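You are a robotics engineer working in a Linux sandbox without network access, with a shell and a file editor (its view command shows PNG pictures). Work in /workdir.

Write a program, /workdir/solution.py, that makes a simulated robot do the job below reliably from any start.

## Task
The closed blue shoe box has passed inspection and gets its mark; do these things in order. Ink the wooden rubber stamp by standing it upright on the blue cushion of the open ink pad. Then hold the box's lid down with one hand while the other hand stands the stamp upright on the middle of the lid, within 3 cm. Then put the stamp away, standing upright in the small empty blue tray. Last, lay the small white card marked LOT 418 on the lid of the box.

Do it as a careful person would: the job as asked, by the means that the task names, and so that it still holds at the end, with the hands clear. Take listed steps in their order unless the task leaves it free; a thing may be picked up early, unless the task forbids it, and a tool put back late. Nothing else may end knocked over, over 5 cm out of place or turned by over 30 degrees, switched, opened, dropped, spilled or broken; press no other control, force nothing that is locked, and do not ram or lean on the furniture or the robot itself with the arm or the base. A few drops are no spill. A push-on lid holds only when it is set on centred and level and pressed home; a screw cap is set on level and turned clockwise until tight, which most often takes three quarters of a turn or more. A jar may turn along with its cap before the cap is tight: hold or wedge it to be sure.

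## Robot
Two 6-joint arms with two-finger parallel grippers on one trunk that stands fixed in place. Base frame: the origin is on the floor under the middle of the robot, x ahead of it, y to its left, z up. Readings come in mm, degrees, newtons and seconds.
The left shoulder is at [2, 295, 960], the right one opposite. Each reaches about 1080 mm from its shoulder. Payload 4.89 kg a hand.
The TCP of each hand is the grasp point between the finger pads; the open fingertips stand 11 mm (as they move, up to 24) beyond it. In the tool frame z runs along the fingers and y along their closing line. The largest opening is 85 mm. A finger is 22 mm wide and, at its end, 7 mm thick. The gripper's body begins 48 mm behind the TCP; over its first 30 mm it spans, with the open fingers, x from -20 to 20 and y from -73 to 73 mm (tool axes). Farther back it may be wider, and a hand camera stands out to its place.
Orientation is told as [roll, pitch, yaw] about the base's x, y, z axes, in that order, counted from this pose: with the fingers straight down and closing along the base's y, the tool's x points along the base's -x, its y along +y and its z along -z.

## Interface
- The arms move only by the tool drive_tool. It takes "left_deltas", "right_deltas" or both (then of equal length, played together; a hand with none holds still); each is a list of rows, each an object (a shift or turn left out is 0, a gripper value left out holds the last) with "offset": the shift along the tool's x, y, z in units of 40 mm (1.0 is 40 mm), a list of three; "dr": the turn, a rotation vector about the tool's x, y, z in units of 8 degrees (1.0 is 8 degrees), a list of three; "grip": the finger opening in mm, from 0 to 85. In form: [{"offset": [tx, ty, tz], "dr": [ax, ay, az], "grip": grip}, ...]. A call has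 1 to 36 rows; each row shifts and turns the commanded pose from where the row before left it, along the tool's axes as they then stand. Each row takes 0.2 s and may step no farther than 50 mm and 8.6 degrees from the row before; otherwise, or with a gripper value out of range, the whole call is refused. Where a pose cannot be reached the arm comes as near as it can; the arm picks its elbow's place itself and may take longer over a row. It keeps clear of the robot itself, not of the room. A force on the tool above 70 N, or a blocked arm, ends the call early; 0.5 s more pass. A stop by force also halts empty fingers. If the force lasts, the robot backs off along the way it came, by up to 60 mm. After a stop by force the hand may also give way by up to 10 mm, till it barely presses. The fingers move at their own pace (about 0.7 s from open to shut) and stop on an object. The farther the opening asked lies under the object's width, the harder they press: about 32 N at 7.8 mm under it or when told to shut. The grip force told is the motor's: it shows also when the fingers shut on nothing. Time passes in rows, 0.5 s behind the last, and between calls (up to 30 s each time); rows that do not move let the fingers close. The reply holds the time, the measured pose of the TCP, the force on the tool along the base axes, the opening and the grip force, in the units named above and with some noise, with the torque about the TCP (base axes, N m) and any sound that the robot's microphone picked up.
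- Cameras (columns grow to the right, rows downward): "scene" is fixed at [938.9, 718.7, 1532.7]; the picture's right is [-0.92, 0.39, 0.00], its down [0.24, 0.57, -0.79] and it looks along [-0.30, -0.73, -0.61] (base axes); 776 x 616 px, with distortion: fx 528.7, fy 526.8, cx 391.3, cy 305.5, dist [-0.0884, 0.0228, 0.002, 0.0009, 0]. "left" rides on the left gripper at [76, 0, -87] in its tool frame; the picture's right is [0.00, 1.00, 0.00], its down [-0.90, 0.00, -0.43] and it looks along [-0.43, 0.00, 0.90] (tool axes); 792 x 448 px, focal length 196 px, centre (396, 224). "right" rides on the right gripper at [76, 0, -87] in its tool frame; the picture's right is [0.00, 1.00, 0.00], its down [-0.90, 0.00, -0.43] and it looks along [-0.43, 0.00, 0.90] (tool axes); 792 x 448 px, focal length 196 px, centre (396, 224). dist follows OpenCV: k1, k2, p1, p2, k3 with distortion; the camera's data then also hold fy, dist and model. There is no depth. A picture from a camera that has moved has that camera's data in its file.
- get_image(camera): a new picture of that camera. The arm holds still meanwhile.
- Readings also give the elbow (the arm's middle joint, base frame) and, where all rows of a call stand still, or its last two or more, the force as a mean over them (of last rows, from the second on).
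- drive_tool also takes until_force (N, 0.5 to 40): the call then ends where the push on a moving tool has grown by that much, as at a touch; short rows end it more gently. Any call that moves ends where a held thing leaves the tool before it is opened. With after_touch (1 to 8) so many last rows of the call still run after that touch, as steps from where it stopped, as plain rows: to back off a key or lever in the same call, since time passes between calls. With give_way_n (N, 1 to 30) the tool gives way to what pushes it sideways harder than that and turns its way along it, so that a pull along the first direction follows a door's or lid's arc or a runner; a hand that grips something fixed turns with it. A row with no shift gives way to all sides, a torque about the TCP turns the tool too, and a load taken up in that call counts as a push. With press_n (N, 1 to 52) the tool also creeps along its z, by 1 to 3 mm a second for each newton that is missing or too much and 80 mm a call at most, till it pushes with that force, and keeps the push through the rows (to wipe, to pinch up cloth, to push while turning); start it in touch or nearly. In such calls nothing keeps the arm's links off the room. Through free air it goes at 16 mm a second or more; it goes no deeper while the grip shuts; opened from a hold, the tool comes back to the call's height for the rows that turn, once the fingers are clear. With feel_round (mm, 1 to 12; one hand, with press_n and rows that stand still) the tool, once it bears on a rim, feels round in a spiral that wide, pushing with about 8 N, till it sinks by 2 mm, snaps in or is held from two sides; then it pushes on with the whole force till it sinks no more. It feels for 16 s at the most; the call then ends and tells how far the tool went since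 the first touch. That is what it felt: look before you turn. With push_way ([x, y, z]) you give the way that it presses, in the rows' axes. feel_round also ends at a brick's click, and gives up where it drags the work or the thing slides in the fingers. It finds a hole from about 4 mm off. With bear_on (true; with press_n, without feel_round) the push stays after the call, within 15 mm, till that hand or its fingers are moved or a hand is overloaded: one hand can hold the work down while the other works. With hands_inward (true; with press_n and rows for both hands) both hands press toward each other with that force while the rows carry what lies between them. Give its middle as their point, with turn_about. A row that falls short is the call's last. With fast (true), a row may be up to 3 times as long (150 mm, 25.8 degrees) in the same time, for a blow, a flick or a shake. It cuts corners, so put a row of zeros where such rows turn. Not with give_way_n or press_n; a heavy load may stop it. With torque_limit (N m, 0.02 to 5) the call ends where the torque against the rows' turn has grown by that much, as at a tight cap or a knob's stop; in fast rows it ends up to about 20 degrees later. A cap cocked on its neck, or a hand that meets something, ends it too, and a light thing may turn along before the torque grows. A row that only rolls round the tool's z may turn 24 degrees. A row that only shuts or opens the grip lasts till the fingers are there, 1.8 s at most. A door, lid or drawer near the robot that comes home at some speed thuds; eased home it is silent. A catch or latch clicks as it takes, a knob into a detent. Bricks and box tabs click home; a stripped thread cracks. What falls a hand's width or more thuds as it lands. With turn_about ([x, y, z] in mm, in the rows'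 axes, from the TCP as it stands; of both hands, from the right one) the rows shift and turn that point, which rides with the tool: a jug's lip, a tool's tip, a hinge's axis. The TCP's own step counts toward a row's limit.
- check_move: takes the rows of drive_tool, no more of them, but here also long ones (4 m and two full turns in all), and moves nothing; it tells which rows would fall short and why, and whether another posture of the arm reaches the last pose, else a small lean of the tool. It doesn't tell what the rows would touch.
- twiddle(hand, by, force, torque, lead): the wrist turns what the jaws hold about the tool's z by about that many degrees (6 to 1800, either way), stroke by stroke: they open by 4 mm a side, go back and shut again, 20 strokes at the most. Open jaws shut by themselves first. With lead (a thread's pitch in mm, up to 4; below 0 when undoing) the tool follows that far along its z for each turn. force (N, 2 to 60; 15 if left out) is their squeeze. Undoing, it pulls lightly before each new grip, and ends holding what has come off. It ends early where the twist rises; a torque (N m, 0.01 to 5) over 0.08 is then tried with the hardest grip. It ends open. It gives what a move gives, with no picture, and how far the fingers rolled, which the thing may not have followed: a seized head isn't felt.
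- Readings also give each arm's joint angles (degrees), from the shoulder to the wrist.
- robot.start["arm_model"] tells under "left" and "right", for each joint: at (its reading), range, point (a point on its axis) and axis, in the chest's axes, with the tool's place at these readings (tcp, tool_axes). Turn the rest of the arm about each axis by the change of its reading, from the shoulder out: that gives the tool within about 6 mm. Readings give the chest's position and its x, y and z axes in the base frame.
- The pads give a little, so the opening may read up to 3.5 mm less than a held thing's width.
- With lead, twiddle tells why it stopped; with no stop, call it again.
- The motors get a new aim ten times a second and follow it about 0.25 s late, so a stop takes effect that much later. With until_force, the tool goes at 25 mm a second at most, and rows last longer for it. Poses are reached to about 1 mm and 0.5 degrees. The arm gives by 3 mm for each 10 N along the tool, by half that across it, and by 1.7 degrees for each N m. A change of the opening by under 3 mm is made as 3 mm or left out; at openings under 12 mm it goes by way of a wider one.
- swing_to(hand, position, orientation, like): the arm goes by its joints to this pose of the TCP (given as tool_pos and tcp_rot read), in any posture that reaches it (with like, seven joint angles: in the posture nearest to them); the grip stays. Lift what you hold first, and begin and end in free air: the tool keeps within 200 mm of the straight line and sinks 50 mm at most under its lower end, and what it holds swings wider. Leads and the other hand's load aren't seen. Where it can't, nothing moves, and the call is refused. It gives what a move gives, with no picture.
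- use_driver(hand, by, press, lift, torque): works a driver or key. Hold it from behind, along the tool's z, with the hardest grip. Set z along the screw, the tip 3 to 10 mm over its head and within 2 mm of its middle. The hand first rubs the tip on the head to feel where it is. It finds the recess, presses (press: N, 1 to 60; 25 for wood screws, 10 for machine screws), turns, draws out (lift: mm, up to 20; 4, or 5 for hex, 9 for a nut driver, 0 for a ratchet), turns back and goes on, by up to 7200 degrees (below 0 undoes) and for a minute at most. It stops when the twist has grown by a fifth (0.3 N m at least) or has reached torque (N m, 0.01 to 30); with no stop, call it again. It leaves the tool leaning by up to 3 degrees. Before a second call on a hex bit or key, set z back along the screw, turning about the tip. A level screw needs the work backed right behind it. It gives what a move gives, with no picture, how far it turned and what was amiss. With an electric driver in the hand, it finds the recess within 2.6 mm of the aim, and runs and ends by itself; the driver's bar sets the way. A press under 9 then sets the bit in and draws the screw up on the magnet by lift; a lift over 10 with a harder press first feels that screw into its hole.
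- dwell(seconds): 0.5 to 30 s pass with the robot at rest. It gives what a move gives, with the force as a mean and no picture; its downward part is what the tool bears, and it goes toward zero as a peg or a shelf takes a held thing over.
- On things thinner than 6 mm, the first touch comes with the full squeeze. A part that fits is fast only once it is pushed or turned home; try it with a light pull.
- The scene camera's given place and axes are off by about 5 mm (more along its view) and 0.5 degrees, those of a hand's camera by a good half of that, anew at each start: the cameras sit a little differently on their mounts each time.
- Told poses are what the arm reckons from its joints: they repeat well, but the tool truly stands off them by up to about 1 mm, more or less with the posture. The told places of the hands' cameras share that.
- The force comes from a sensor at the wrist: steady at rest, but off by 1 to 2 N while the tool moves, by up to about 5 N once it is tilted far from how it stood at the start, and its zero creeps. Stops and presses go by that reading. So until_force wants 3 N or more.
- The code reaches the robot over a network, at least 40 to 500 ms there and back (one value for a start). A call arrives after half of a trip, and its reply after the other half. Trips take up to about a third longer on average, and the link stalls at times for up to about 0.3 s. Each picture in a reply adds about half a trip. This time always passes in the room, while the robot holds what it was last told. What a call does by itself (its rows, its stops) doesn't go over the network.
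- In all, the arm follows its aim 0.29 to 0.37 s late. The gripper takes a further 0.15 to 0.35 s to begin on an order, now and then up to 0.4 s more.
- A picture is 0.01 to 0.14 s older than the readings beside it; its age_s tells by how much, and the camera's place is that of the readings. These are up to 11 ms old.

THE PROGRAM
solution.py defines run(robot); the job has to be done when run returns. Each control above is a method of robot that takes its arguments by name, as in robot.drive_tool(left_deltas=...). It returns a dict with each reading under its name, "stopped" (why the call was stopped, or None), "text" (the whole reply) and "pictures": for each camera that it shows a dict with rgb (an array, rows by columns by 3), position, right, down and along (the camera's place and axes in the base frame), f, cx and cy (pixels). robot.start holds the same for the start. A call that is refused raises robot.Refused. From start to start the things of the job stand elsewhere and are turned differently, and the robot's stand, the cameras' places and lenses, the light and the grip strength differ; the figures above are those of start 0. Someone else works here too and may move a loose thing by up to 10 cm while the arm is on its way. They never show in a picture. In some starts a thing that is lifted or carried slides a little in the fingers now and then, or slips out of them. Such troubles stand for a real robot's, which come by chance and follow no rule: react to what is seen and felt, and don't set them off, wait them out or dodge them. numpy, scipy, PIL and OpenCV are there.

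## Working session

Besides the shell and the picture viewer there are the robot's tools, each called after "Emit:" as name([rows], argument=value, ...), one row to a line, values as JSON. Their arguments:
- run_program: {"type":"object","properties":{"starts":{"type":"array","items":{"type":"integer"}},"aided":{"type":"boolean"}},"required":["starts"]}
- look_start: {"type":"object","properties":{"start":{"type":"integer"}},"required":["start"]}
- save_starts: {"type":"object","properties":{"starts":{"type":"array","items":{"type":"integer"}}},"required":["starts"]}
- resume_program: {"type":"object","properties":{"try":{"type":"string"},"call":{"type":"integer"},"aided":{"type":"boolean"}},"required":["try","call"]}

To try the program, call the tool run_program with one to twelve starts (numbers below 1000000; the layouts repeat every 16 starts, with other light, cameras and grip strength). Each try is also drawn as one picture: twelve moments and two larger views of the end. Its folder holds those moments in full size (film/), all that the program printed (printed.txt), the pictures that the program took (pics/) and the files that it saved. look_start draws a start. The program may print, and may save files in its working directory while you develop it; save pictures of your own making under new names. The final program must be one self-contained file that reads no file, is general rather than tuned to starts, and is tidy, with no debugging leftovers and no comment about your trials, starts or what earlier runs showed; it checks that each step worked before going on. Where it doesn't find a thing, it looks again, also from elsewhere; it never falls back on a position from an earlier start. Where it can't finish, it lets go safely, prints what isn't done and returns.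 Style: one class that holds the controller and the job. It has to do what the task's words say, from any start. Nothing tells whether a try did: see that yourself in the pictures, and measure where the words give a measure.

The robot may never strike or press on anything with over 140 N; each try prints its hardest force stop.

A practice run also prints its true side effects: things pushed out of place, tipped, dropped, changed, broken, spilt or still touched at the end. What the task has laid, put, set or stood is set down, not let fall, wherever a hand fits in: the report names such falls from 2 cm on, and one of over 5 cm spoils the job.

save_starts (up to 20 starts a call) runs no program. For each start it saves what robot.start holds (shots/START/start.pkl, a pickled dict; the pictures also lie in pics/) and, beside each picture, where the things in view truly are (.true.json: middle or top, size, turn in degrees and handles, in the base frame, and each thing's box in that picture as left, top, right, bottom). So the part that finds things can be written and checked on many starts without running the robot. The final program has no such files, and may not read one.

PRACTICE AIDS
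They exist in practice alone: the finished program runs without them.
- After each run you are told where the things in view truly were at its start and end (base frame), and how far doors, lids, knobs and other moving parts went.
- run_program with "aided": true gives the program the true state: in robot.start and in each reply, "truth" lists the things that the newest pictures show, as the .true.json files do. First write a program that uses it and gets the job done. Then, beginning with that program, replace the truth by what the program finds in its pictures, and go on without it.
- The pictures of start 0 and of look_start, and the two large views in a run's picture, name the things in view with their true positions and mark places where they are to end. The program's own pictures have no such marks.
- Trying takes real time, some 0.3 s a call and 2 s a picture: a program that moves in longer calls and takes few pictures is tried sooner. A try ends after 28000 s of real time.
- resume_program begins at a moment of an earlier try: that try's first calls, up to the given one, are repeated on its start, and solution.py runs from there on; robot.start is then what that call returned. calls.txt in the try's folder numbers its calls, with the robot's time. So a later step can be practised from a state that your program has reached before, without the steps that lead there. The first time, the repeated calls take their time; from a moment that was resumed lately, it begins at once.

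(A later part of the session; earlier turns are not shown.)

View /tmp/m.png

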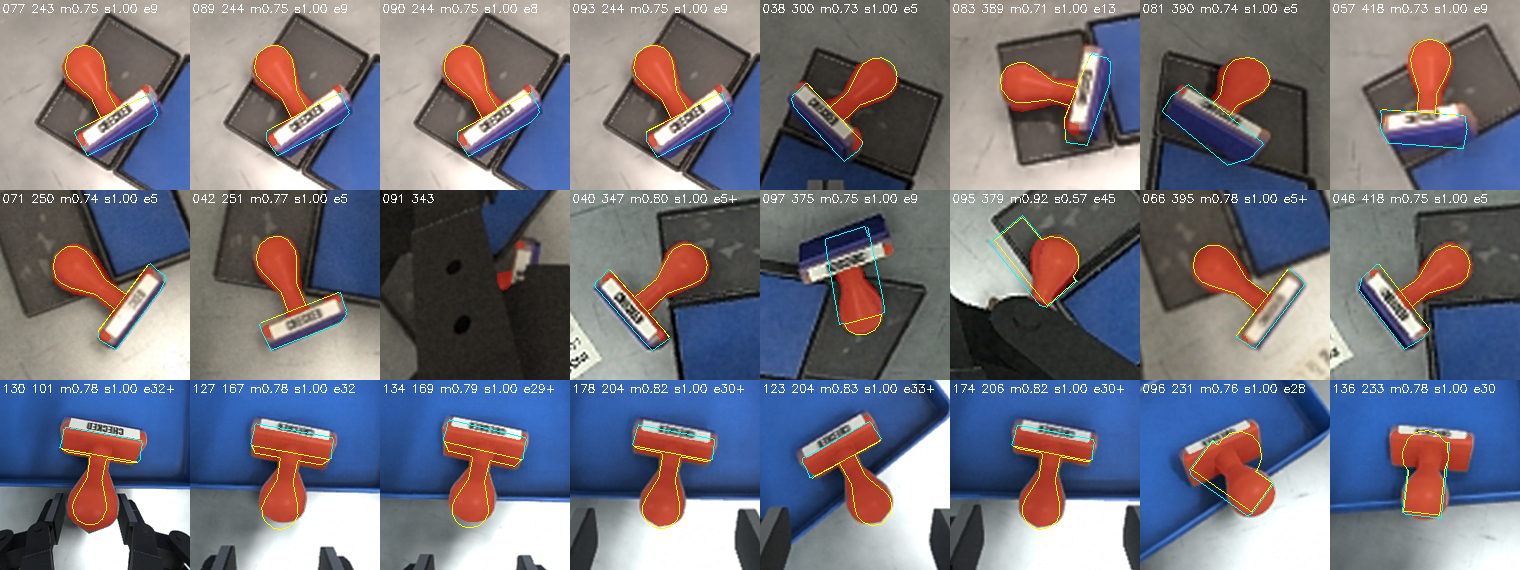

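```bash
cd /workdir; ls; ls dev; wc -l dev/main.py; sed -n 1,420p dev/main.py
```

```text
dev
pics
runs
shots
solution.py
start0
base.py
build.sh
cardeval.py
cardv.py
det.json
drop.py
e1.py
e2.py
e3.py
ed.py
kin.py
lieview.py
log.sh
main.py
main_before_stamp.py
mont.py
off.py
py
replay.py
shape.py
sim.py
simlie.py
stampeval.py
stampv.py
t1.py
t2.py
t3.py
t4.py
t5.py
t6.py
t7.py
t8.py
t9.py
tail.py
trackeval.py
vis.py
1465 dev/main.py
"""Ink the stamp, stamp the shoe box, put the stamp away and lay the card on the lid.

Lengths are in mm, angles in degrees, forces in N. A pose is a 4 x 4 matrix in the base frame;
the pose of a thing is that of the middle of its underside.
"""
from itertools import chain, product
from types import SimpleNamespace

import cv2
import numpy as np
from scipy.ndimage import map_coordinates
from scipy.optimize import minimize
from scipy.spatial.distance import cdist
from scipy.spatial.transform import Rotation

HANDS = ("left", "right")
OTHER = {"left": "right", "right": "left"}
SIDE = {"left": 1.0, "right": -1.0}
UP = np.array([0.0, 0.0, 1.0])
FINGERS_DOWN = np.diag([-1.0, 1.0, -1.0])
CAMERA = np.array([76.0, 0.0, -87.0])       # a hand camera's place in its tool frame
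FREE_RAY = np.array([-0.22, 0.0, 0.975])    # its line of sight just past the fingertips
TIP = 24.0                                  # shut fingertips beyond the TCP

COUNTER = 860.0
WORK_DEPTH = 430.0                          # of the counter; cleaning things stand behind it
BOX = (309.0, 219.0, 130.0)
TRAY = (128.0, 198.0, 30.0)
CUSHION = (100.0, 62.0, 14.0)
PAD_LID = (110.0, 72.0, 10.0)               # lies open along a long side of the cushion
CARD = (105.0, 74.0, 1.0)
PLATE = (226.0, 332.0, 52.0)                # the green top of the needle detector
BLOCK = (62.0, 31.0, 17.0)                  # the foot of the stamp
KNOB = np.array([0.0, 0.0, 62.0])
KNOB_RADIUS = 15.5
STANDING_HEIGHT = {"pad": CUSHION[2], "box": BOX[2], "tray": 3.0, "counter": 0.0}

MARGIN = 14.0                               # kept between a travelling arm and the things
ARM_GAP = 20.0                              # kept between the two arms on top of that
KNOB_OPENING = 62.0
NARROW_OPENING = 46.0                       # for the knob of a stamp that has fallen over
FINGER_LAG = 3.0                            # by which a dragging fingertip trails its aim
GOOD_MATCH = 0.78                           # overlap of a silhouette with its colour in a picture
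FAIR_MATCH = 0.7                            # the same, for a thing that is expected there
CARD_MATCH = 0.57                           # correlation of the card's face with a picture
CARD_SLANT = (30, 58)                       # lines of sight to the card, from the vertical
MARGINAL = 1000.0                           # cost of a pose that leaves no room for corrections
TRIES = 8


def frame(place=(0.0, 0.0, 0.0), axes=np.eye(3)):
    pose = np.eye(4)
    pose[:3, :3], pose[:3, 3] = axes, place
    return pose


def turned(axis, degrees, place=(0.0, 0.0, 0.0)):
    return frame(place, Rotation.from_euler(axis, degrees, degrees=True).as_matrix())


def aimed(heading, lean, roll):
    """Tool leaning from straight down toward a heading; roll 0 has the camera underneath."""
    return turned("ZYZ", [heading, 180.0 - lean, roll])


def moved(pose, shift):
    return frame(shift) @ pose


def apply(pose, points):
    return np.asarray(points) @ pose[:3, :3].T + pose[:3, 3]


def local(pose, points):
    return (np.asarray(points) - pose[:3, 3]) @ pose[:3, :3]


def apart(one, two):
    """Distance and angle between two poses."""
    cosine = (np.trace(one[:3, :3].T @ two[:3, :3]) - 1.0) / 2.0
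    return np.linalg.norm(one[:3, 3] - two[:3, 3]), np.degrees(np.arccos(np.clip(cosine, -1, 1)))


def between(one, two, share):
    turn = Rotation.from_matrix(one[:3, :3].T @ two[:3, :3]).as_rotvec()
    return frame(one[:3, 3] + share * (two[:3, 3] - one[:3, 3]),
                 one[:3, :3] @ Rotation.from_rotvec(share * turn).as_matrix())


def level(way):
    """The level unit vector along a direction."""
    return np.append(way[:2], 0.0) / np.hypot(*way[:2])


def yaw_of(pose):
    return np.degrees(np.arctan2(pose[1, 0], pose[0, 0]))


def upright(pose):
    return pose[2, 2] > np.cos(np.radians(10))


def outline(size, height, per_side=6):
    """Points round a level rectangle, side by side."""
    corners = np.array([[1, 1], [-1, 1], [-1, -1], [1, -1], [1, 1]]) * size[:2] / 2.0
    flat = np.vstack([np.linspace(a, b, per_side, endpoint=False)
                      for a, b in zip(corners, corners[1:])])
    return np.column_stack([flat, np.full(len(flat), height)])


def lattice(half, step):
    """A square of level points, as the rows and columns of a picture."""
    ticks = step * np.arange(-int(half / step), int(half / step) + 1)
    return np.stack([*np.meshgrid(ticks, ticks), np.zeros((len(ticks),) * 2)], axis=-1)


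def ring(radius, height):
    angles = np.linspace(0.0, 2.0 * np.pi, 12, endpoint=False)
    return np.column_stack([radius * np.cos(angles), radius * np.sin(angles), np.full(12, height)])


# What is looked for: its colour, and its shape as convex clouds of points.
LOOKS = {
    "box": ("blue", [np.vstack([outline((301, 211), 0), outline(BOX, 94), outline(BOX, BOX[2])])]),
    "tray": ("blue", [np.vstack([outline(TRAY, 0), outline(TRAY, TRAY[2])])]),
    "pad": ("blue", [outline(CUSHION, CUSHION[2])]),
    "detector": ("green", [outline(PLATE, PLATE[2])]),
    "stamp": ("wood", [
        outline((58, 28), BLOCK[2], 2),
        np.vstack([ring(7, BLOCK[2]), ring(6.5, 38)]),
        np.vstack([ring(6.5, 37)] + [ring(15 * np.cos(a), 61.5 + 15 * np.sin(a))
                                     for a in np.radians([-25, 0, 25, 50, 75])])]),
}
# Zones of a silhouette: of any colour, of the thing's colour or that of ink, of the thing's colour.
OPEN, INKY, PLAIN = 1, 2, 3
STAMP_FOOT = np.vstack([outline((57, 27), 1, 2), outline((60, 30), BLOCK[2] - 1, 2)])
STAMP_LABEL = np.array([(x, 15.5, z) for x, z in product((-29, 29), (3, 16))])
# The ways in which the stamp can rest on a level top: upright, on a side, on an end.
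STAMP_RESTS = (frame(), turned("x", 90, (0, 39, 15.5)), turned("y", 108, (-39, 0, 35)))
STAMP_BALLS = np.array([(x, 0, 12, 15) for x in (-20, 0, 20)] + [(0, 0, 36, 9), (*KNOB, KNOB_RADIUS)])
# The card's face, painted in this order: middle, size and log brightness of paper, words and frame.
CARD_PRINT = (((0, 0), CARD[:2], 0.0), ((-15.5, 27.9), (59, 7), -0.3), ((30.8, 27.9), (28, 7), -0.3),
              ((-31.4, 15.8), (30.5, 6), -0.14), ((4.7, 15.8), (28.5, 6), -0.14),
              ((0, -12.6), (93, 38.4), -0.15), ((0, -12.6), (91, 36.4), 0.0))
CARD_BALLS = np.column_stack([outline(CARD, 0.5, 3), np.full(12, 0.5)])


class StampJob:
    """Controller of both arms, and the job that they do."""

    def __init__(self, robot):
        self.robot = robot
        self.readings = dict(robot.start)
        self.things = {}                        # name: pose, for all that has been found
        self.counter = None                     # on the counter's front edge, x pointing inward
        self.pad_lid = np.zeros(3)              # evidence of the way from the cushion to its dark lid
        self.load = dict.fromkeys(HANDS)        # name and pose in the tool frame of what is held
        self.holder = None                      # the hand that is pressing on the lid
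        self.free_force = np.zeros(3)           # what that hand felt before it pressed
        self.read_arm_model()

    # ------------------------------------------------------------------ the job

    def run(self):
        steps = [("inking the stamp", lambda: self.stand_stamp("pad")),
                 ("stamping the lid", lambda: self.stand_stamp("box")),
                 ("putting the stamp away", lambda: self.stand_stamp("tray")),
                 ("laying the card on the lid", self.lay_card)]
        while steps and self.persist(*steps[0]):
            print("done:", steps.pop(0)[0])
        for hand in HANDS:
            self.persist(f"clearing the {hand} hand", lambda: self.clear_away(hand), tries=2)
        if steps:
            print("not done:", ", ".join(name for name, _ in steps))

    def persist(self, name, step, tries=TRIES):
        """Repeat a step until it goes through. Each step starts from what is seen and felt."""
        for _ in range(tries):
            try:
                step()
                return True
            except (RuntimeError, self.robot.Refused) as trouble:
                print(f"{name}: {trouble}")
        return False

    def clear_away(self, hand):
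        self.free_up()
        self.park(hand, self.flip(hand))

    def free_up(self):
        """Let go of the lid, and set down whatever an unfinished move has left in a hand."""
        self.release_lid()
        for hand in HANDS:
            if self.holds(hand, "stamp"):
                self.carry_stamp(hand, "counter")
            elif self.holds(hand, "card"):
                self.put_card_down(hand, "counter")

    # ------------------------------------------------------------------ the stamp

    def stand_stamp(self, station):
        """Stand the stamp on a station, by way of another one where one grip won't reach."""
        self.free_up()
        for _ in range(4):
            self.survey("box", "tray", "pad", "stamp")
            hand, grip, target = self.plan_transfer(station)
            self.park(OTHER[hand])
            self.pick_stamp(hand, grip)
            self.carry_stamp(hand, target)
            if target == station:
                return
        raise RuntimeError("the stamp does not get within reach of its place")

    def plan_transfer(self, station):
        """Choose the hand, its grip and the station to go to next; a fallen stamp is stood up first."""
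        stamp, here = self.things["stamp"], self.station_of_stamp()
        for target in (station, "pad", "counter") if upright(stamp) else ("counter",):
            if target != station and target == here:
                continue
            plans = [self.best_grip(hand, target) for hand in HANDS]
            for plan in sorted(filter(None, plans), key=lambda plan: plan.cost):
                if target != "box" or self.plan_hold(plan.hand, plan.placing) is not None:
                    return plan.hand, plan.grip, target
        self.look_closer()
        raise RuntimeError("no grip on the stamp is in reach")

    def best_grip(self, hand, target):
        """The cheapest free grip from which the stamp can be stood on the target, if any."""
        stamp, places = self.things["stamp"], self.stamp_places(target)
        grips = np.array([self.knob_grip(aimed(*angles)) for angles
                          in product(range(-180, 180, 10), range(10, 60, 5), (0, 180))])
        joints = self.solve(hand, grips, 1)
        camera_rise = grips[:, 2, :3] @ CAMERA
        costs = (self.strain(joints) + self.strain(self.solve(hand, frame(25 * UP) @ grips, 1))
                 + 60.0 * np.hypot(grips[:, 0, 2], grips[:, 1, 2]) + 2.0 * np.maximum(0.0, 75.0 - camera_rise)
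                 + 0.05 * np.abs(joints - self.joints(hand)).sum(axis=1))
        best, limit = None, MARGINAL
        for index in self.cheapest(costs):
            grip, cost = grips[index], costs[index]
            if cost >= limit:
                break
            reach_in = [grip @ frame(-back * UP) for back in (0, 35, 70)]
            gap = self.gap(hand, reach_in, self.knob_opening(), ("stamp", "other arm", "hollow"))
            if gap < 1 or self.ball_gap(self.hand_balls(grip, 2 * KNOB_RADIUS), stamp, STAMP_BALLS[:3]) < 2:
                continue
            cost += 5.0 * max(0.0, 12.0 - gap)
            placing = self.best_placing(hand, np.linalg.inv(grip) @ stamp, joints[index], places, limit - cost)
            if placing:
                limit = cost + placing[0]
                best = SimpleNamespace(cost=limit, hand=hand, grip=grip, placing=placing[1])
        return best

    def knob_opening(self):
        return KNOB_OPENING if upright(self.things["stamp"]) else NARROW_OPENING

    def knob_grip(self, attitude):
        """Tool pose with the knob between the pads and the fingertips off the ground."""
        knob = apply(self.things["stamp"], KNOB)
        axis = attitude[:3, 2]
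        lowest = knob[2] + 22.0 * axis[2] - 11.0 * abs(attitude[2, 0])
        short = max(0.0, self.ground(knob) + 4.0 - lowest)
        return moved(attitude, knob + short * axis / axis[2])

    def stamp_places(self, target):
        """Poses that the stamp may take on a target, and their costs.

        On the counter it may also be laid, knob toward the robot, to be taken anew. lift leads to
        the pose to come down from; shared weighs the room left for the other hand.
        """
        if target == "counter":
            spots = self.free_spots(50.0)
        else:
            slack = {"pad": (0,), "box": (0, 8, 14), "tray": (0, 15)}[target]
            spots = [(moved(self.things[target], (-off * np.cos(a), -off * np.sin(a), 0)), 2.0 * off)
                     for off in slack for a in np.radians((-40, 0, 40) if off else (0,))]
        if target == "pad":
            turns = [(turned("z", half + skew), 3.0 * abs(skew)) for skew in (0, -4, 4, -8, 8) for half in (0, 180)]
        else:
            turns = [(turned("z", yaw), 0.0) for yaw in range(0, 360, 8)]
        if target == "counter":
            lying = [turned("z", yaw) @ rest @ turned("z", half)
                     for yaw, rest, half in product(range(0, 360, 15), STAMP_RESTS[1:], (0, 180))]
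            turns += [(turn, 500.0 + 100.0 * turn[0, 2]) for turn in lying]
        poses, costs = (np.array(column) for column in zip(*turns))
        return SimpleNamespace(
            poses=np.concatenate([moved(spot, STANDING_HEIGHT[target] * UP) @ poses for spot, _ in spots]),
            costs=np.concatenate([cost + costs for _, cost in spots]),
            lift=self.lift_off(COUNTER + STANDING_HEIGHT[target]),
            shared=60.0 if target == "box" else 0.0)

    @staticmethod
    def lift_off(ground):
        """The shift that takes the stamp clear of a ground, and of the rim if that is the tray."""
        return frame((TRAY[2] + 14.0 if ground == COUNTER + STANDING_HEIGHT["tray"] else 24.0) * UP)

    def best_placing(self, hand, in_hand, joints_before, places, limit=np.inf):
        """The cheapest free tool pose that stands the held stamp on one of the places, and its cost."""
        tools = places.poses @ np.linalg.inv(in_hand)
        joints = self.solve(hand, places.lift @ tools, 1)
        roll = np.abs(joints[:, 5] - joints_before[5])
        costs = (places.costs + self.strain(joints) + self.strain(self.solve(hand, tools, 1))
                 + 0.1 * roll + MARGINAL * (roll > 185) + places.shared * (1.0 + SIDE[hand] * tools[:, 1, 2]))
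        order = self.cheapest(np.where(tools[:, 2, 2] < -0.15, costs, np.inf))
        best = None
        for index in chain(order[:30], order[30::1 + len(order) // 30]):
            tool, cost = tools[index], costs[index]
            if cost >= limit:
                break
            gap = self.gap(hand, [tool, places.lift @ tool, tool @ frame(-70 * UP)], KNOB_OPENING,
                           ("stamp", "other arm"))
            cost += np.inf if gap < 2 else MARGINAL if gap < 10 else 2.0 * max(0.0, 25.0 - gap)
            if cost < limit:
                best, limit = (cost, tool), cost
        return best

    def pick_stamp(self, hand, grip):
        """Close in on the knob by sight, grip it and lift the stamp."""
        self.travel(hand, grip @ frame(-70 * UP), self.knob_opening())
        self.confirm(hand, "stamp", 25.0)
        grip = self.knob_grip(frame(axes=grip[:3, :3]))
        self.glide(hand, grip @ frame(-40 * UP))
        try:
            if upright(self.things["stamp"]):
                self.glide(hand, grip, step=12)
            elif self.feel(hand, grip) and apart(self.pose(hand), grip)[0] > 10:
                raise RuntimeError("the fingers met something on their way to the knob")
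            self.confirm(hand, "stamp", 7.0)
            self.set_fingers(hand, 0)
            stamp = self.things.pop("stamp")
            if abs(self.opening(hand) - 2 * KNOB_RADIUS) > 6:
                raise RuntimeError("the fingers did not close on the knob")
        except RuntimeError:
            self.let_go(hand, NARROW_OPENING)
            raise
        centring = local(self.pose(hand), apply(stamp, KNOB))[1]
        self.load[hand] = "stamp", frame((0, -centring, 0)) @ np.linalg.inv(self.pose(hand)) @ stamp
        lift = self.lift_off(self.ground(stamp[:3, 3]))[2, 3]
        self.glide(hand, self.raised(hand, self.pose(hand), lift), step=10)

    def carry_stamp(self, hand, target):
        """Stand the held stamp on the target, press it, let it go and see that it stands."""
        for _ in range(4):
            tool = self.lower_stamp(hand, target)
            if tool is not None:
                break
        else:
            raise RuntimeError(f"the {target} does not stay where it was seen")
        if target in ("pad", "box"):
            self.press(hand, 6.0, [self.pose(hand)] * 5)
        self.things["stamp"] = tool @ self.load[hand][1]
        self.let_go(hand, KNOB_OPENING)
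        if "stamp" not in self.look(hand):
            self.things.pop("stamp", None)
        self.survey("box", "tray", "pad", "stamp")
        if self.station_of_stamp() != target and target != "counter":
            raise RuntimeError(f"the stamp is not standing on the {target}")
        if target == "box" and not self.lid_is_held():
            raise RuntimeError("the lid was not held down")

    def lower_stamp(self, hand, target):
        """Bring the held stamp down on the target; the tool's pose, or None if the target has moved."""
        self.release_lid()
        self.survey("box", "tray", "pad")
        station, places = self.things.get(target), self.stamp_places(target)
        placing = self.best_placing(hand, self.load[hand][1], self.joints(hand), places)
        if placing is None:
            raise RuntimeError(f"the {target} is out of reach in this grip")
        tool, hover = placing[1], places.lift @ placing[1]
        self.make_way(OTHER[hand], self.sweep(hand, [tool, hover], KNOB_OPENING))
        aside = moved(hover, 30.0 * UP - 70.0 * level(tool[:3, 0]))
        peek = target == "pad" and self.gap(hand, [aside], self.opening(hand)) > MARGIN
        self.travel(hand, aside if peek else hover)
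        if not self.unmoved(hand, target, station, 15.0):
            return None
        if target == "box":
            self.hold_lid(hand, tool)
            if not self.unmoved(hand, target, station, 20.0):
                return None
        if target != "counter":
            tool = moved(tool, self.things[target][:3, 3] - station[:3, 3])
            station, hover = self.things[target], places.lift @ tool
        self.travel(hand, hover)
        self.touch_down(hand, tool, 16.0)
        if self.unmoved(hand, target, station, 8.0):
            return tool
        self.glide(hand, hover, step=10)
        return None

    def let_go(self, hand, opening):
        self.load[hand] = None
        self.set_fingers(hand, max(opening, self.opening(hand)))
        self.glide(hand, self.pose(hand) @ frame(-70 * UP), step=15)

    def station_of_stamp(self):
        """The station on which the stamp stands properly, if any."""
        stamp = self.things["stamp"]
        if not upright(stamp):
            return None
        foot = apply(stamp, outline(BLOCK, 0, 1))
        for name, size in (("pad", np.add(CUSHION, 3)), ("tray", TRAY)):
            if np.all(np.abs(local(self.things[name], foot))[:, :2] < np.divide(size[:2], 2)):
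                return name
        return "box" if np.hypot(*local(self.things["box"], stamp[:3, 3])[:2]) < 24 else None

    # ------------------------------------------------------------------ holding the lid

    def plan_hold(self, stamper, placing):
        """A pose for the other hand's shut fingers on the lid, well clear of the stamping arm."""
        hand = OTHER[stamper]
        stamping = [placing, moved(placing, 25 * UP), placing @ frame(-70 * UP)]
        keep_off = self.sweep(stamper, stamping, KNOB_OPENING)
        spots = apply(self.things["box"], outline(np.subtract(BOX, 56), BOX[2], 4))
        tools, costs = self.fingertip_poses(hand, spots, range(0, 70, 10))
        best, limit, ample = None, MARGINAL, 100.0
        for index in self.cheapest(costs):
            tool, cost = tools[index], costs[index]
            if cost >= limit:
                break
            room = self.ball_gap(self.sweep(hand, [tool, moved(tool, 50 * UP)], 0.0), frame(), keep_off)
            cost += max(0.0, ample - room)
```

```bash
cd /workdir; sed -n 420,800p dev/main.py
```

```text
            cost += max(0.0, ample - room)
            if room > ARM_GAP + MARGIN and cost < limit and self.gap(
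                    hand, [moved(tool, 15 * UP), moved(tool, 50 * UP)], 0.0, ("other arm",)) > 8:
                best, limit = tool, cost
        return best

    def hold_lid(self, stamper, placing):
        """Press on the lid with the hand that doesn't stamp."""
        hand, tool = OTHER[stamper], self.plan_hold(stamper, placing)
        if tool is None:
            raise RuntimeError("no place for the hand on the lid")
        self.travel(hand, moved(tool, 50 * UP), 0.0)
        self.confirm(hand, "box", 18.0)
        self.touch_down(hand, tool, 8.0)
        self.free_force = self.force(hand)
        self.holder = hand
        self.press(hand, 8.0, [self.pose(hand)] * 6, bear_on=True)
        if not self.lid_is_held():
            raise RuntimeError("the hand does not bear on the lid")

    def lid_is_held(self):
        if self.holder is None:
            return False
        self.note(self.robot.dwell(seconds=0.6))
        return self.force(self.holder)[2] - self.free_force[2] > 3.0

    def release_lid(self):
        hand, self.holder = self.holder, None
        if hand:
            self.glide(hand, moved(self.pose(hand), 50 * UP), step=15)
            self.park(hand)

    def fingertip_poses(self, hand, spots, leans):
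        """Tool poses with the shut fingertips on any of the spots, and their costs."""
        attitudes = [aimed(*angles) for angles in product(range(-180, 180, 15), leans, (0, 180))
                     if angles[1] or angles[2]]
        tools = np.array([moved(tool, spot - apply(tool, (-11 * np.sign(round(tool[2, 0], 3)), 0, TIP)))
                          for spot in spots for tool in attitudes])
        joints = self.solve(hand, frame(50 * UP) @ tools, 1)
        return tools, (self.strain(joints) + self.strain(self.solve(hand, tools, 1))
                       + 60.0 * np.hypot(tools[:, 0, 2], tools[:, 1, 2])
                       + 0.05 * np.abs(joints - self.joints(hand)).sum(axis=1))

    # ------------------------------------------------------------------ the card

    def lay_card(self):
        self.free_up()
        for _ in range(6):
            self.survey("box", "tray", "pad")
            self.find_card()
            if self.card_is_on_lid():
                return
            pinch = self.plan_pinch(self.things["card"])
            if pinch is None:
                self.slide_card()
            else:
                self.pinch_card("right", pinch)
                self.put_card_down("right", "box")
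        raise RuntimeError("the card is not on the lid yet")

    def card_is_on_lid(self):
        corners = local(self.things["box"], apply(self.things["card"], outline(CARD, 0, 1)))
        return corners[:, 2].min() > BOX[2] - 5 and np.all(np.abs(corners[:, :2]) < np.divide(BOX[:2], 2))

    def overhang(self, card):
        """How far the card sticks out over the counter's edge, in line with its middle."""
        outward = np.abs(self.counter[:3, 0] @ card[:3, :2]) + 1e-6
        return np.min(np.divide(CARD[:2], 2) / outward) - local(self.counter, card[:3, 3])[0]

    def plan_pinch(self, card, like=None):
        """A free pose of the level right hand with its pads above and below the overhang."""
        if card[2, 3] > COUNTER + 5 or self.overhang(card) < 18:
            return None
        along = local(self.counter, card[:3, 3])[1]
        tools = np.array([self.counter @ frame((-3 - 11 * abs(np.sin(np.radians(heading))), along, 1.5))
                          @ aimed(heading, 90, roll) @ frame(-TIP * UP)
                          for heading, roll in product(range(-10, 35, 5), (90, -90))])
        costs = (self.strain(self.solve("right", tools, -1)) + 60.0 * np.abs(tools[:, :3, 2] @ self.counter[:3, 1])
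                 + 10.0 * (tools[:, 1, 0] < 0))
        if like is not None:
            costs += [10.0 * apart(like, tool)[1] for tool in tools]
        for index in self.cheapest(costs):
            tool = tools[index]
            way = [tool @ frame(-70 * UP), tool, moved(tool, 30 * UP), moved(tool, 90 * UP)]
            if self.gap("right", way, 30.0, ("counter", "other arm"), -1) > 10:
                return tool
        return None

    def plan_slide(self):
        """Hand, tool pose on the card, and the card's next stop in the counter's frame.

        A card on the counter goes toward the edge, one on the rim of the lid to its middle.
        """
        card = self.things["card"]
        now = local(self.counter, card[:3, 3]) * (1, 1, 0)
        edge_depth = np.clip(self.overhang(card) + now[0] - 34.0, 13.0, 24.0)
        spot = card[:3, 3] + 7.0 * self.counter[:3, 0] + CARD[2] * UP
        poses = {}
        for hand in HANDS:
            tools, costs = self.fingertip_poses(hand, [spot], range(0, 45, 10))
            sights = tools[:, :3, :3] @ (TIP * UP - CAMERA)
            slants = np.degrees(np.arccos(-sights[:, 2] / np.linalg.norm(sights, axis=1)))
            poses[hand] = tools[self.cheapest(costs + 4.0 * np.maximum(0.0, np.abs(slants - 43.0) - 10.0))[:80]]
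        ends = [np.array([edge_depth, now[1] + side, 0.0]) for side in sorted(range(-300, 301, 20), key=abs)]
        ends = [end for end in ends if self.plan_pinch(moved(card, self.counter[:3, :3] @ (end - now))) is not None]
        if card[2, 3] > COUNTER + 5:
            ends = [local(self.counter, self.things["box"][:3, 3])]
        ways = [[end] for end in ends] + [[np.array([now[0], end[1], 0.0]), end] for end in ends]
        rim = self.placed(card, np.column_stack([outline(CARD, 5.0), np.zeros(24)]))
        for spare, way in product((8.0, -3.0, -np.inf), ways):
            stops = [self.counter[:3, :3] @ (stop - now) for stop in (now, *way)]
            shifts = np.vstack([np.linspace(a, b, 7)[1:] for a, b in zip(stops, stops[1:])])
            swept = np.vstack([self.placed(frame(shift), rim) for shift in shifts])
            if self.room_gap(swept, ("counter",)) < min(spare, self.room_gap(rim, ("counter",)) - 1.0):
                continue
            for rank, hand in product(range(80), HANDS):
                for tool in poses[hand][rank:rank + 1]:
                    path = [moved(tool, shift) for shift in (0 * UP, 50 * UP, *shifts[1::2], stops[-1] + 50 * UP)]
                    if self.gap(hand, path, 0.0, ("counter", "other arm")) > 10:
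                        return hand, tool, way[0]
        del self.things["card"]
        raise RuntimeError("no free way for the card to the counter's edge")

    def slide_card(self):
        """Draw the card along with the shut fingertips, stage by stage and by sight."""
        hand, tool, goal = self.plan_slide()
        way = [tool, moved(tool, apply(self.counter, goal) - self.things["card"][:3, 3]), moved(tool, 50 * UP)]
        keep_off = self.sweep(hand, way + [moved(way[1], 50 * UP)], 0.0)
        self.make_way(OTHER[hand], keep_off)
        self.travel(hand, way[-1], 0.0)
        grasp = tool[:3, 3] - self.things["card"][:3, 3]
        self.touch_down(hand, tool, 6.0)
        for _ in range(5):
            if not (self.watch_card(hand, keep_off) or self.see_card(hand)):
                break
            start, card = self.pose(hand), self.things["card"]
            shift = (apply(self.counter, goal) - card[:3, 3]) * (1, 1, 0)
            distance = np.linalg.norm(shift)
            if distance < 4.0 or np.linalg.norm(start[:3, 3] - card[:3, 3] - grasp) > 20.0:
                break
            shift *= 1.0 if distance < 36.0 else 1.0 - 18.0 / distance
            end = moved(start, shift + FINGER_LAG * level(shift))
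            self.press(hand, 5.0, [start] * 3 + self.straight(start, end, 9.0) + [end])
            self.things["card"] = moved(card, shift)
        self.glide(hand, moved(self.pose(hand), 50 * UP), step=15)

    def pinch_card(self, hand, tool):
        """Take the overhanging card by its faces while the other hand watches, and lift it."""
        watcher, inward = OTHER[hand], self.counter[:3, 0]
        lifts = [8.0 * UP, 14.0 * inward + 24.0 * UP, 35.0 * inward + 85.0 * UP]
        way = [tool @ frame(-70 * UP), tool, moved(tool, lifts[-1]), moved(tool, 200 * UP)]
        keep_off = self.sweep(hand, way, 30.0, -1)
        self.park(watcher)
        self.travel(hand, way[0], 30.0, flip=-1)
        if not self.watch_card(hand, keep_off):
            raise RuntimeError("the card is not seen at the edge")
        card, tool = self.things["card"], self.plan_pinch(self.things["card"], tool)
        if tool is None or apart(tool, way[1])[0] > 25 or apart(tool, way[1])[1] > 12:
            raise RuntimeError("the card has moved")
        self.glide(hand, tool @ frame(-70 * UP))
        self.glide(hand, tool @ frame(-45 * UP))
        self.feel(hand, tool @ frame(8 * UP))
        tool = moved(self.pose(hand) @ frame(-3 * UP), (tool[2, 3] - self.pose(hand)[2, 3]) * UP)
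        self.glide(hand, tool)
        if not self.watch_card(hand, keep_off) or apart(card, self.things["card"])[0] > 8:
            self.glide(hand, tool @ frame(-70 * UP))
            raise RuntimeError("the card is not between the fingers")
        self.set_fingers(hand, 0)
        self.load[hand] = "card", np.linalg.inv(self.pose(hand)) @ self.things.pop("card")
        for lift in lifts:
            self.glide(hand, moved(tool, lift), step=12)
        if not self.sees_held_card(hand, watcher):
            for lift in (*lifts[1::-1], 0 * UP):
                self.glide(hand, moved(tool, lift), step=12)
            self.load[hand] = None
            self.set_fingers(hand, 30.0)
            self.glide(hand, tool @ frame(-70 * UP))
            raise RuntimeError("the card did not come along")

    def sees_held_card(self, hand, watcher):
        """Look for the card in the fingers, and note how it sits there."""
        expected = self.pose(hand) @ self.load[hand][1]
        for _ in chain([watcher], self.viewpoints([watcher], expected[:3, 3], (20, 55))):
            view = self.snap(watcher)
            _, card = self.match_card(view, expected, 24.0, 0.7)
            if card is not None and card[:3, 2] @ (view.place - card[:3, 3]) > 100:
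                self.load[hand] = "card", np.linalg.inv(self.pose(hand)) @ card
                return True
        return False

    def put_card_down(self, hand, target):
        """Rest the card's far edge on the target, then lower its near edge and slip out."""
        in_hand = self.load[hand][1]
        if self.pose(OTHER[hand])[0, 3] > 450:
            self.park(OTHER[hand])
        for _ in range(3):
            self.survey("box")
            station = self.things.get(target)
            tool, slipped = self.plan_laying(hand, in_hand, target)
            self.travel(hand, moved(tool, 18 * UP), flip=-1)
            if self.unmoved(hand, target, station, 15.0):
                break
        else:
            raise RuntimeError(f"the {target} does not stay where it was seen")
        self.feel(hand, tool)
        card = self.pose(hand) @ in_hand
        self.load[hand] = None
        self.set_fingers(hand, 12.0)
        path = self.straight(self.pose(hand), slipped, 5.0, 2.0)
        self.follow(hand, path, np.linspace(15.0, 36.0, len(path)))
        back = -level(slipped[:3, 2])
        self.glide(hand, moved(slipped, 45.0 * back), step=8)
        self.glide(hand, moved(slipped, 75.0 * back + 60.0 * UP), step=15)
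        self.things["card"] = turned("z", yaw_of(card), (*card[:2, 3], COUNTER + STANDING_HEIGHT[target]))

    def plan_laying(self, hand, in_hand, target):
        """Tool poses with the card's far edge on the target, and with the lower fingertip on it."""
        ground = COUNTER + STANDING_HEIGHT[target]
        spots = self.free_spots(80.0) if target == "counter" else [(self.things[target], 0.0)]
        roll = 90.0 * np.sign(self.pose(hand)[:3, 1] @ aimed(0, 90, 90)[:3, 1])
        plans = []
        for (spot, cost), heading, dip in product(spots, range(-20, 65, 10), (26, 29, 32, 36)):
            attitude = aimed(heading, 90 - dip, roll)
            corners = apply(attitude @ in_hand, outline(CARD, 0, 1))
            tool = moved(attitude, np.append(spot[:2, 3] - corners[:, :2].mean(axis=0),
                                             ground + 2.0 - corners[:, 2].min()))
            steep = aimed(heading, 45, roll)
            tip = apply(tool, TIP * UP) - 16.0 * aimed(heading, 90, roll)[:3, 2]
            tip[2] = ground + 4.0
            slipped = moved(steep, tip - apply(steep, (0, -25.0 * np.sign(steep[2, 1]), TIP - 2)))
            strain = self.strain(self.solve(hand, np.array([tool, slipped]), -1)).sum()
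            plans.append((cost + strain + 3.0 * dip + 0.2 * abs(heading), tool, slipped))
        for index in self.cheapest(np.array([plan[0] for plan in plans])):
            _, tool, slipped = plans[index]
            if min(self.gap(hand, [tool], 12.0, ("other arm", "load"), -1),
                   self.gap(hand, [moved(slipped, 2 * UP)], 36.0, ("other arm", "load"), -1)) > 3:
                return tool, slipped
        raise RuntimeError(f"no way to lay the card on the {target}")

    # ------------------------------------------------------------------ finding things

    def survey(self, *names):
        """Make sure that these things are known, looking from further places until they are."""
        def missing():
            return [name for name in names if name not in self.things]

        for camera in (*HANDS, "scene"):
            if self.counter is None:
                self.counter = self.find_edge(self.snap(camera))
        if self.counter is None:
            raise RuntimeError("the counter's edge is not seen")
        if not missing():
            return
        rounds = chain([[hand] for hand in HANDS if self.things], (
            self.viewpoints(self.free_hands(place), place, slant, 430.0, 1)
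            for place, slant in self.search_places(missing())))
        for hands in rounds:
            for hand in hands:
                self.look(hand)
            if "stamp" in names and "stamp" in self.things and not upright(self.things["stamp"]):
                self.look_closer()
            if not missing():
                return
        raise RuntimeError("not found: " + ", ".join(missing()))

    def look_closer(self):
        """Find the stamp afresh, from above and close by."""
        place = apply(self.things["stamp"], KNOB / 2.0)
        hand = next(self.viewpoints(self.free_hands(place), place, (0, 35), 250.0), None)
        if hand:
            del self.things["stamp"]
            self.look(hand)

    def search_places(self, names):
        """Places to look at: the middle of the counter, hints of the scene camera, then all along."""
        yield apply(self.counter, (200, 100, 0)), (0, 25)
        scene = self.snap("scene")
        for name in names:
            hint = None if name in self.things else self.search(scene, name)
            if hint is not None:
                yield hint[:3, 3], (0, 25)
        for slant, depth, along in product(((0, 25), (25, 45)), (150, 350), (-250, 300, 0, -500)):
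            yield apply(self.counter, (depth, along, 0)), slant

    def free_hands(self, place):
        """The hands that may be moved for a look, the nearer one first."""
        hands = HANDS if place[1] > -100 else HANDS[::-1]
        return [hand for hand in hands if hand != self.holder and not self.load[hand]]

    def viewpoints(self, hands, place, slant, distance=330.0, count=4, keep_off=None):
        """Bring a hand camera to different places with a free view of a place; yields the hand."""
        attitudes = np.array([aimed(*angles) for angles
                              in product(range(-180, 180, 15), range(0, 70, 10), (0, 180))])
        rays = attitudes[:, :3, :3] @ FREE_RAY
        slants = np.degrees(np.arccos(-rays[:, 2]))
        tools = attitudes.copy()
        tools[:, :3, 3] = place - distance * rays - attitudes[:, :3, :3] @ CAMERA
        for hand in hands:
            joints = self.solve(hand, tools, 1)
            costs = (self.strain(joints) + 0.1 * np.abs(joints - self.joints(hand)).sum(axis=1)
                     + 40.0 * np.abs(tools[:, :3, 1] @ self.counter[:3, 0])
                     + 0.5 * np.abs(slants - np.mean(slant)) + 20.0 * (tools[:, 2, 0] < 0) * (hand == "left"))
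            costs[(slants < slant[0]) | (slants > slant[1])] = np.inf
            used = []
            for index in self.cheapest(costs):
                tool, ray = tools[index], rays[index]
                if len(used) == count:
                    break
                if any(ray @ earlier > np.cos(np.radians(22)) for earlier in used):
                    continue
                sight = np.column_stack([place - np.linspace(70, distance, 8)[:, None] * ray, np.full(8, 15.0)])
                if self.gap(hand, [tool], 85.0) < 25 or min(
                        self.room_gap(sight, ("counter",)),
                        self.ball_gap(sight, frame(), self.current_balls(OTHER[hand]))) < 0:
                    continue
                if keep_off is not None and self.ball_gap(
                        self.balls(hand, tool, joints[index], 85.0), frame(), keep_off) < ARM_GAP + 25:
                    continue
                used.append(ray)
                if self.flip(hand) < 0:
                    self.park(hand)
                path = self.route(hand, tool, 1)
                if path is not None:
                    self.follow(hand, path)
                    yield hand

    def look(self, hand):
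        """Take a picture and bring all that it shows up to date; returns the names of those."""
        view = self.snap(hand)
        held = [load[0] for load in self.load.values() if load]
        return [name for name in LOOKS if name not in held and self.track(view, name)]

    def track(self, view, name):
        """Find a thing where it was, else near by, else anywhere; forget it if its place is empty."""
        known = self.things.get(name)
        if known is None:
            pose = self.search(view, name)
        elif name == "detector" or np.linalg.norm(known[:3, 3] - view.place) > 650:
            return False
        else:
            fit = self.fit(view, name, known, pull=1.0)
            pose = fit.pose if fit.seen > 0.25 and fit.match > GOOD_MATCH else self.search(view, name, known)
            if pose is None and fit.seen > 0.5 and fit.match > FAIR_MATCH:
                pose = fit.pose
            elif pose is None and fit.seen > 0.5 and fit.match < 0.5:
                del self.things[name]
                pose = self.search(view, name)
        if pose is not None:
            self.update(view, name, pose)
        return pose is not None

    def update(self, view, name, pose):
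        """Take in a sighting. Of a station that stands still, close and steep views count most."""
        if name != "stamp" and name in self.things and self.displacement(name, pose) < 25:
            sights = view.place - apply(pose, LOOKS[name][1][0])
            trust = 200.0 * sights[:, 2].min() / np.sum(sights ** 2, axis=1).max()
            pose = between(self.things[name], pose, np.clip(trust, 0.0, 0.7))
        self.things[name] = pose
        if name == "pad":
            sides = [pose @ frame((0, side * PAD_LID[1], 0)) for side in (-1, 1)]
            shades = [self.sample(view, view.light, apply(side, outline((60, 30), 8.0))).mean() for side in sides]
            self.pad_lid = self.pad_lid + np.nan_to_num(shades[0] - shades[1]) * pose[:3, 1]

    def unmoved(self, hand, name, pose, slack):
        """Look whether a station is still where it was."""
        if name == "counter":
            return True
        self.look(hand)
        return name in self.things and self.displacement(name, pose) < slack

    def confirm(self, hand, name, slack):
        """Give the attempt up unless a thing is seen where it was."""
        pose = self.things[name]
        if name not in self.look(hand):
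            self.things.pop(name, None)
        if name not in self.things or self.displacement(name, pose) > slack:
            raise RuntimeError(f"the {name} is not where it was seen")

    def displacement(self, name, pose):
        """How far a thing now is from an earlier pose, counting a turn by its outline."""
        points = np.vstack(LOOKS[name][1])
```

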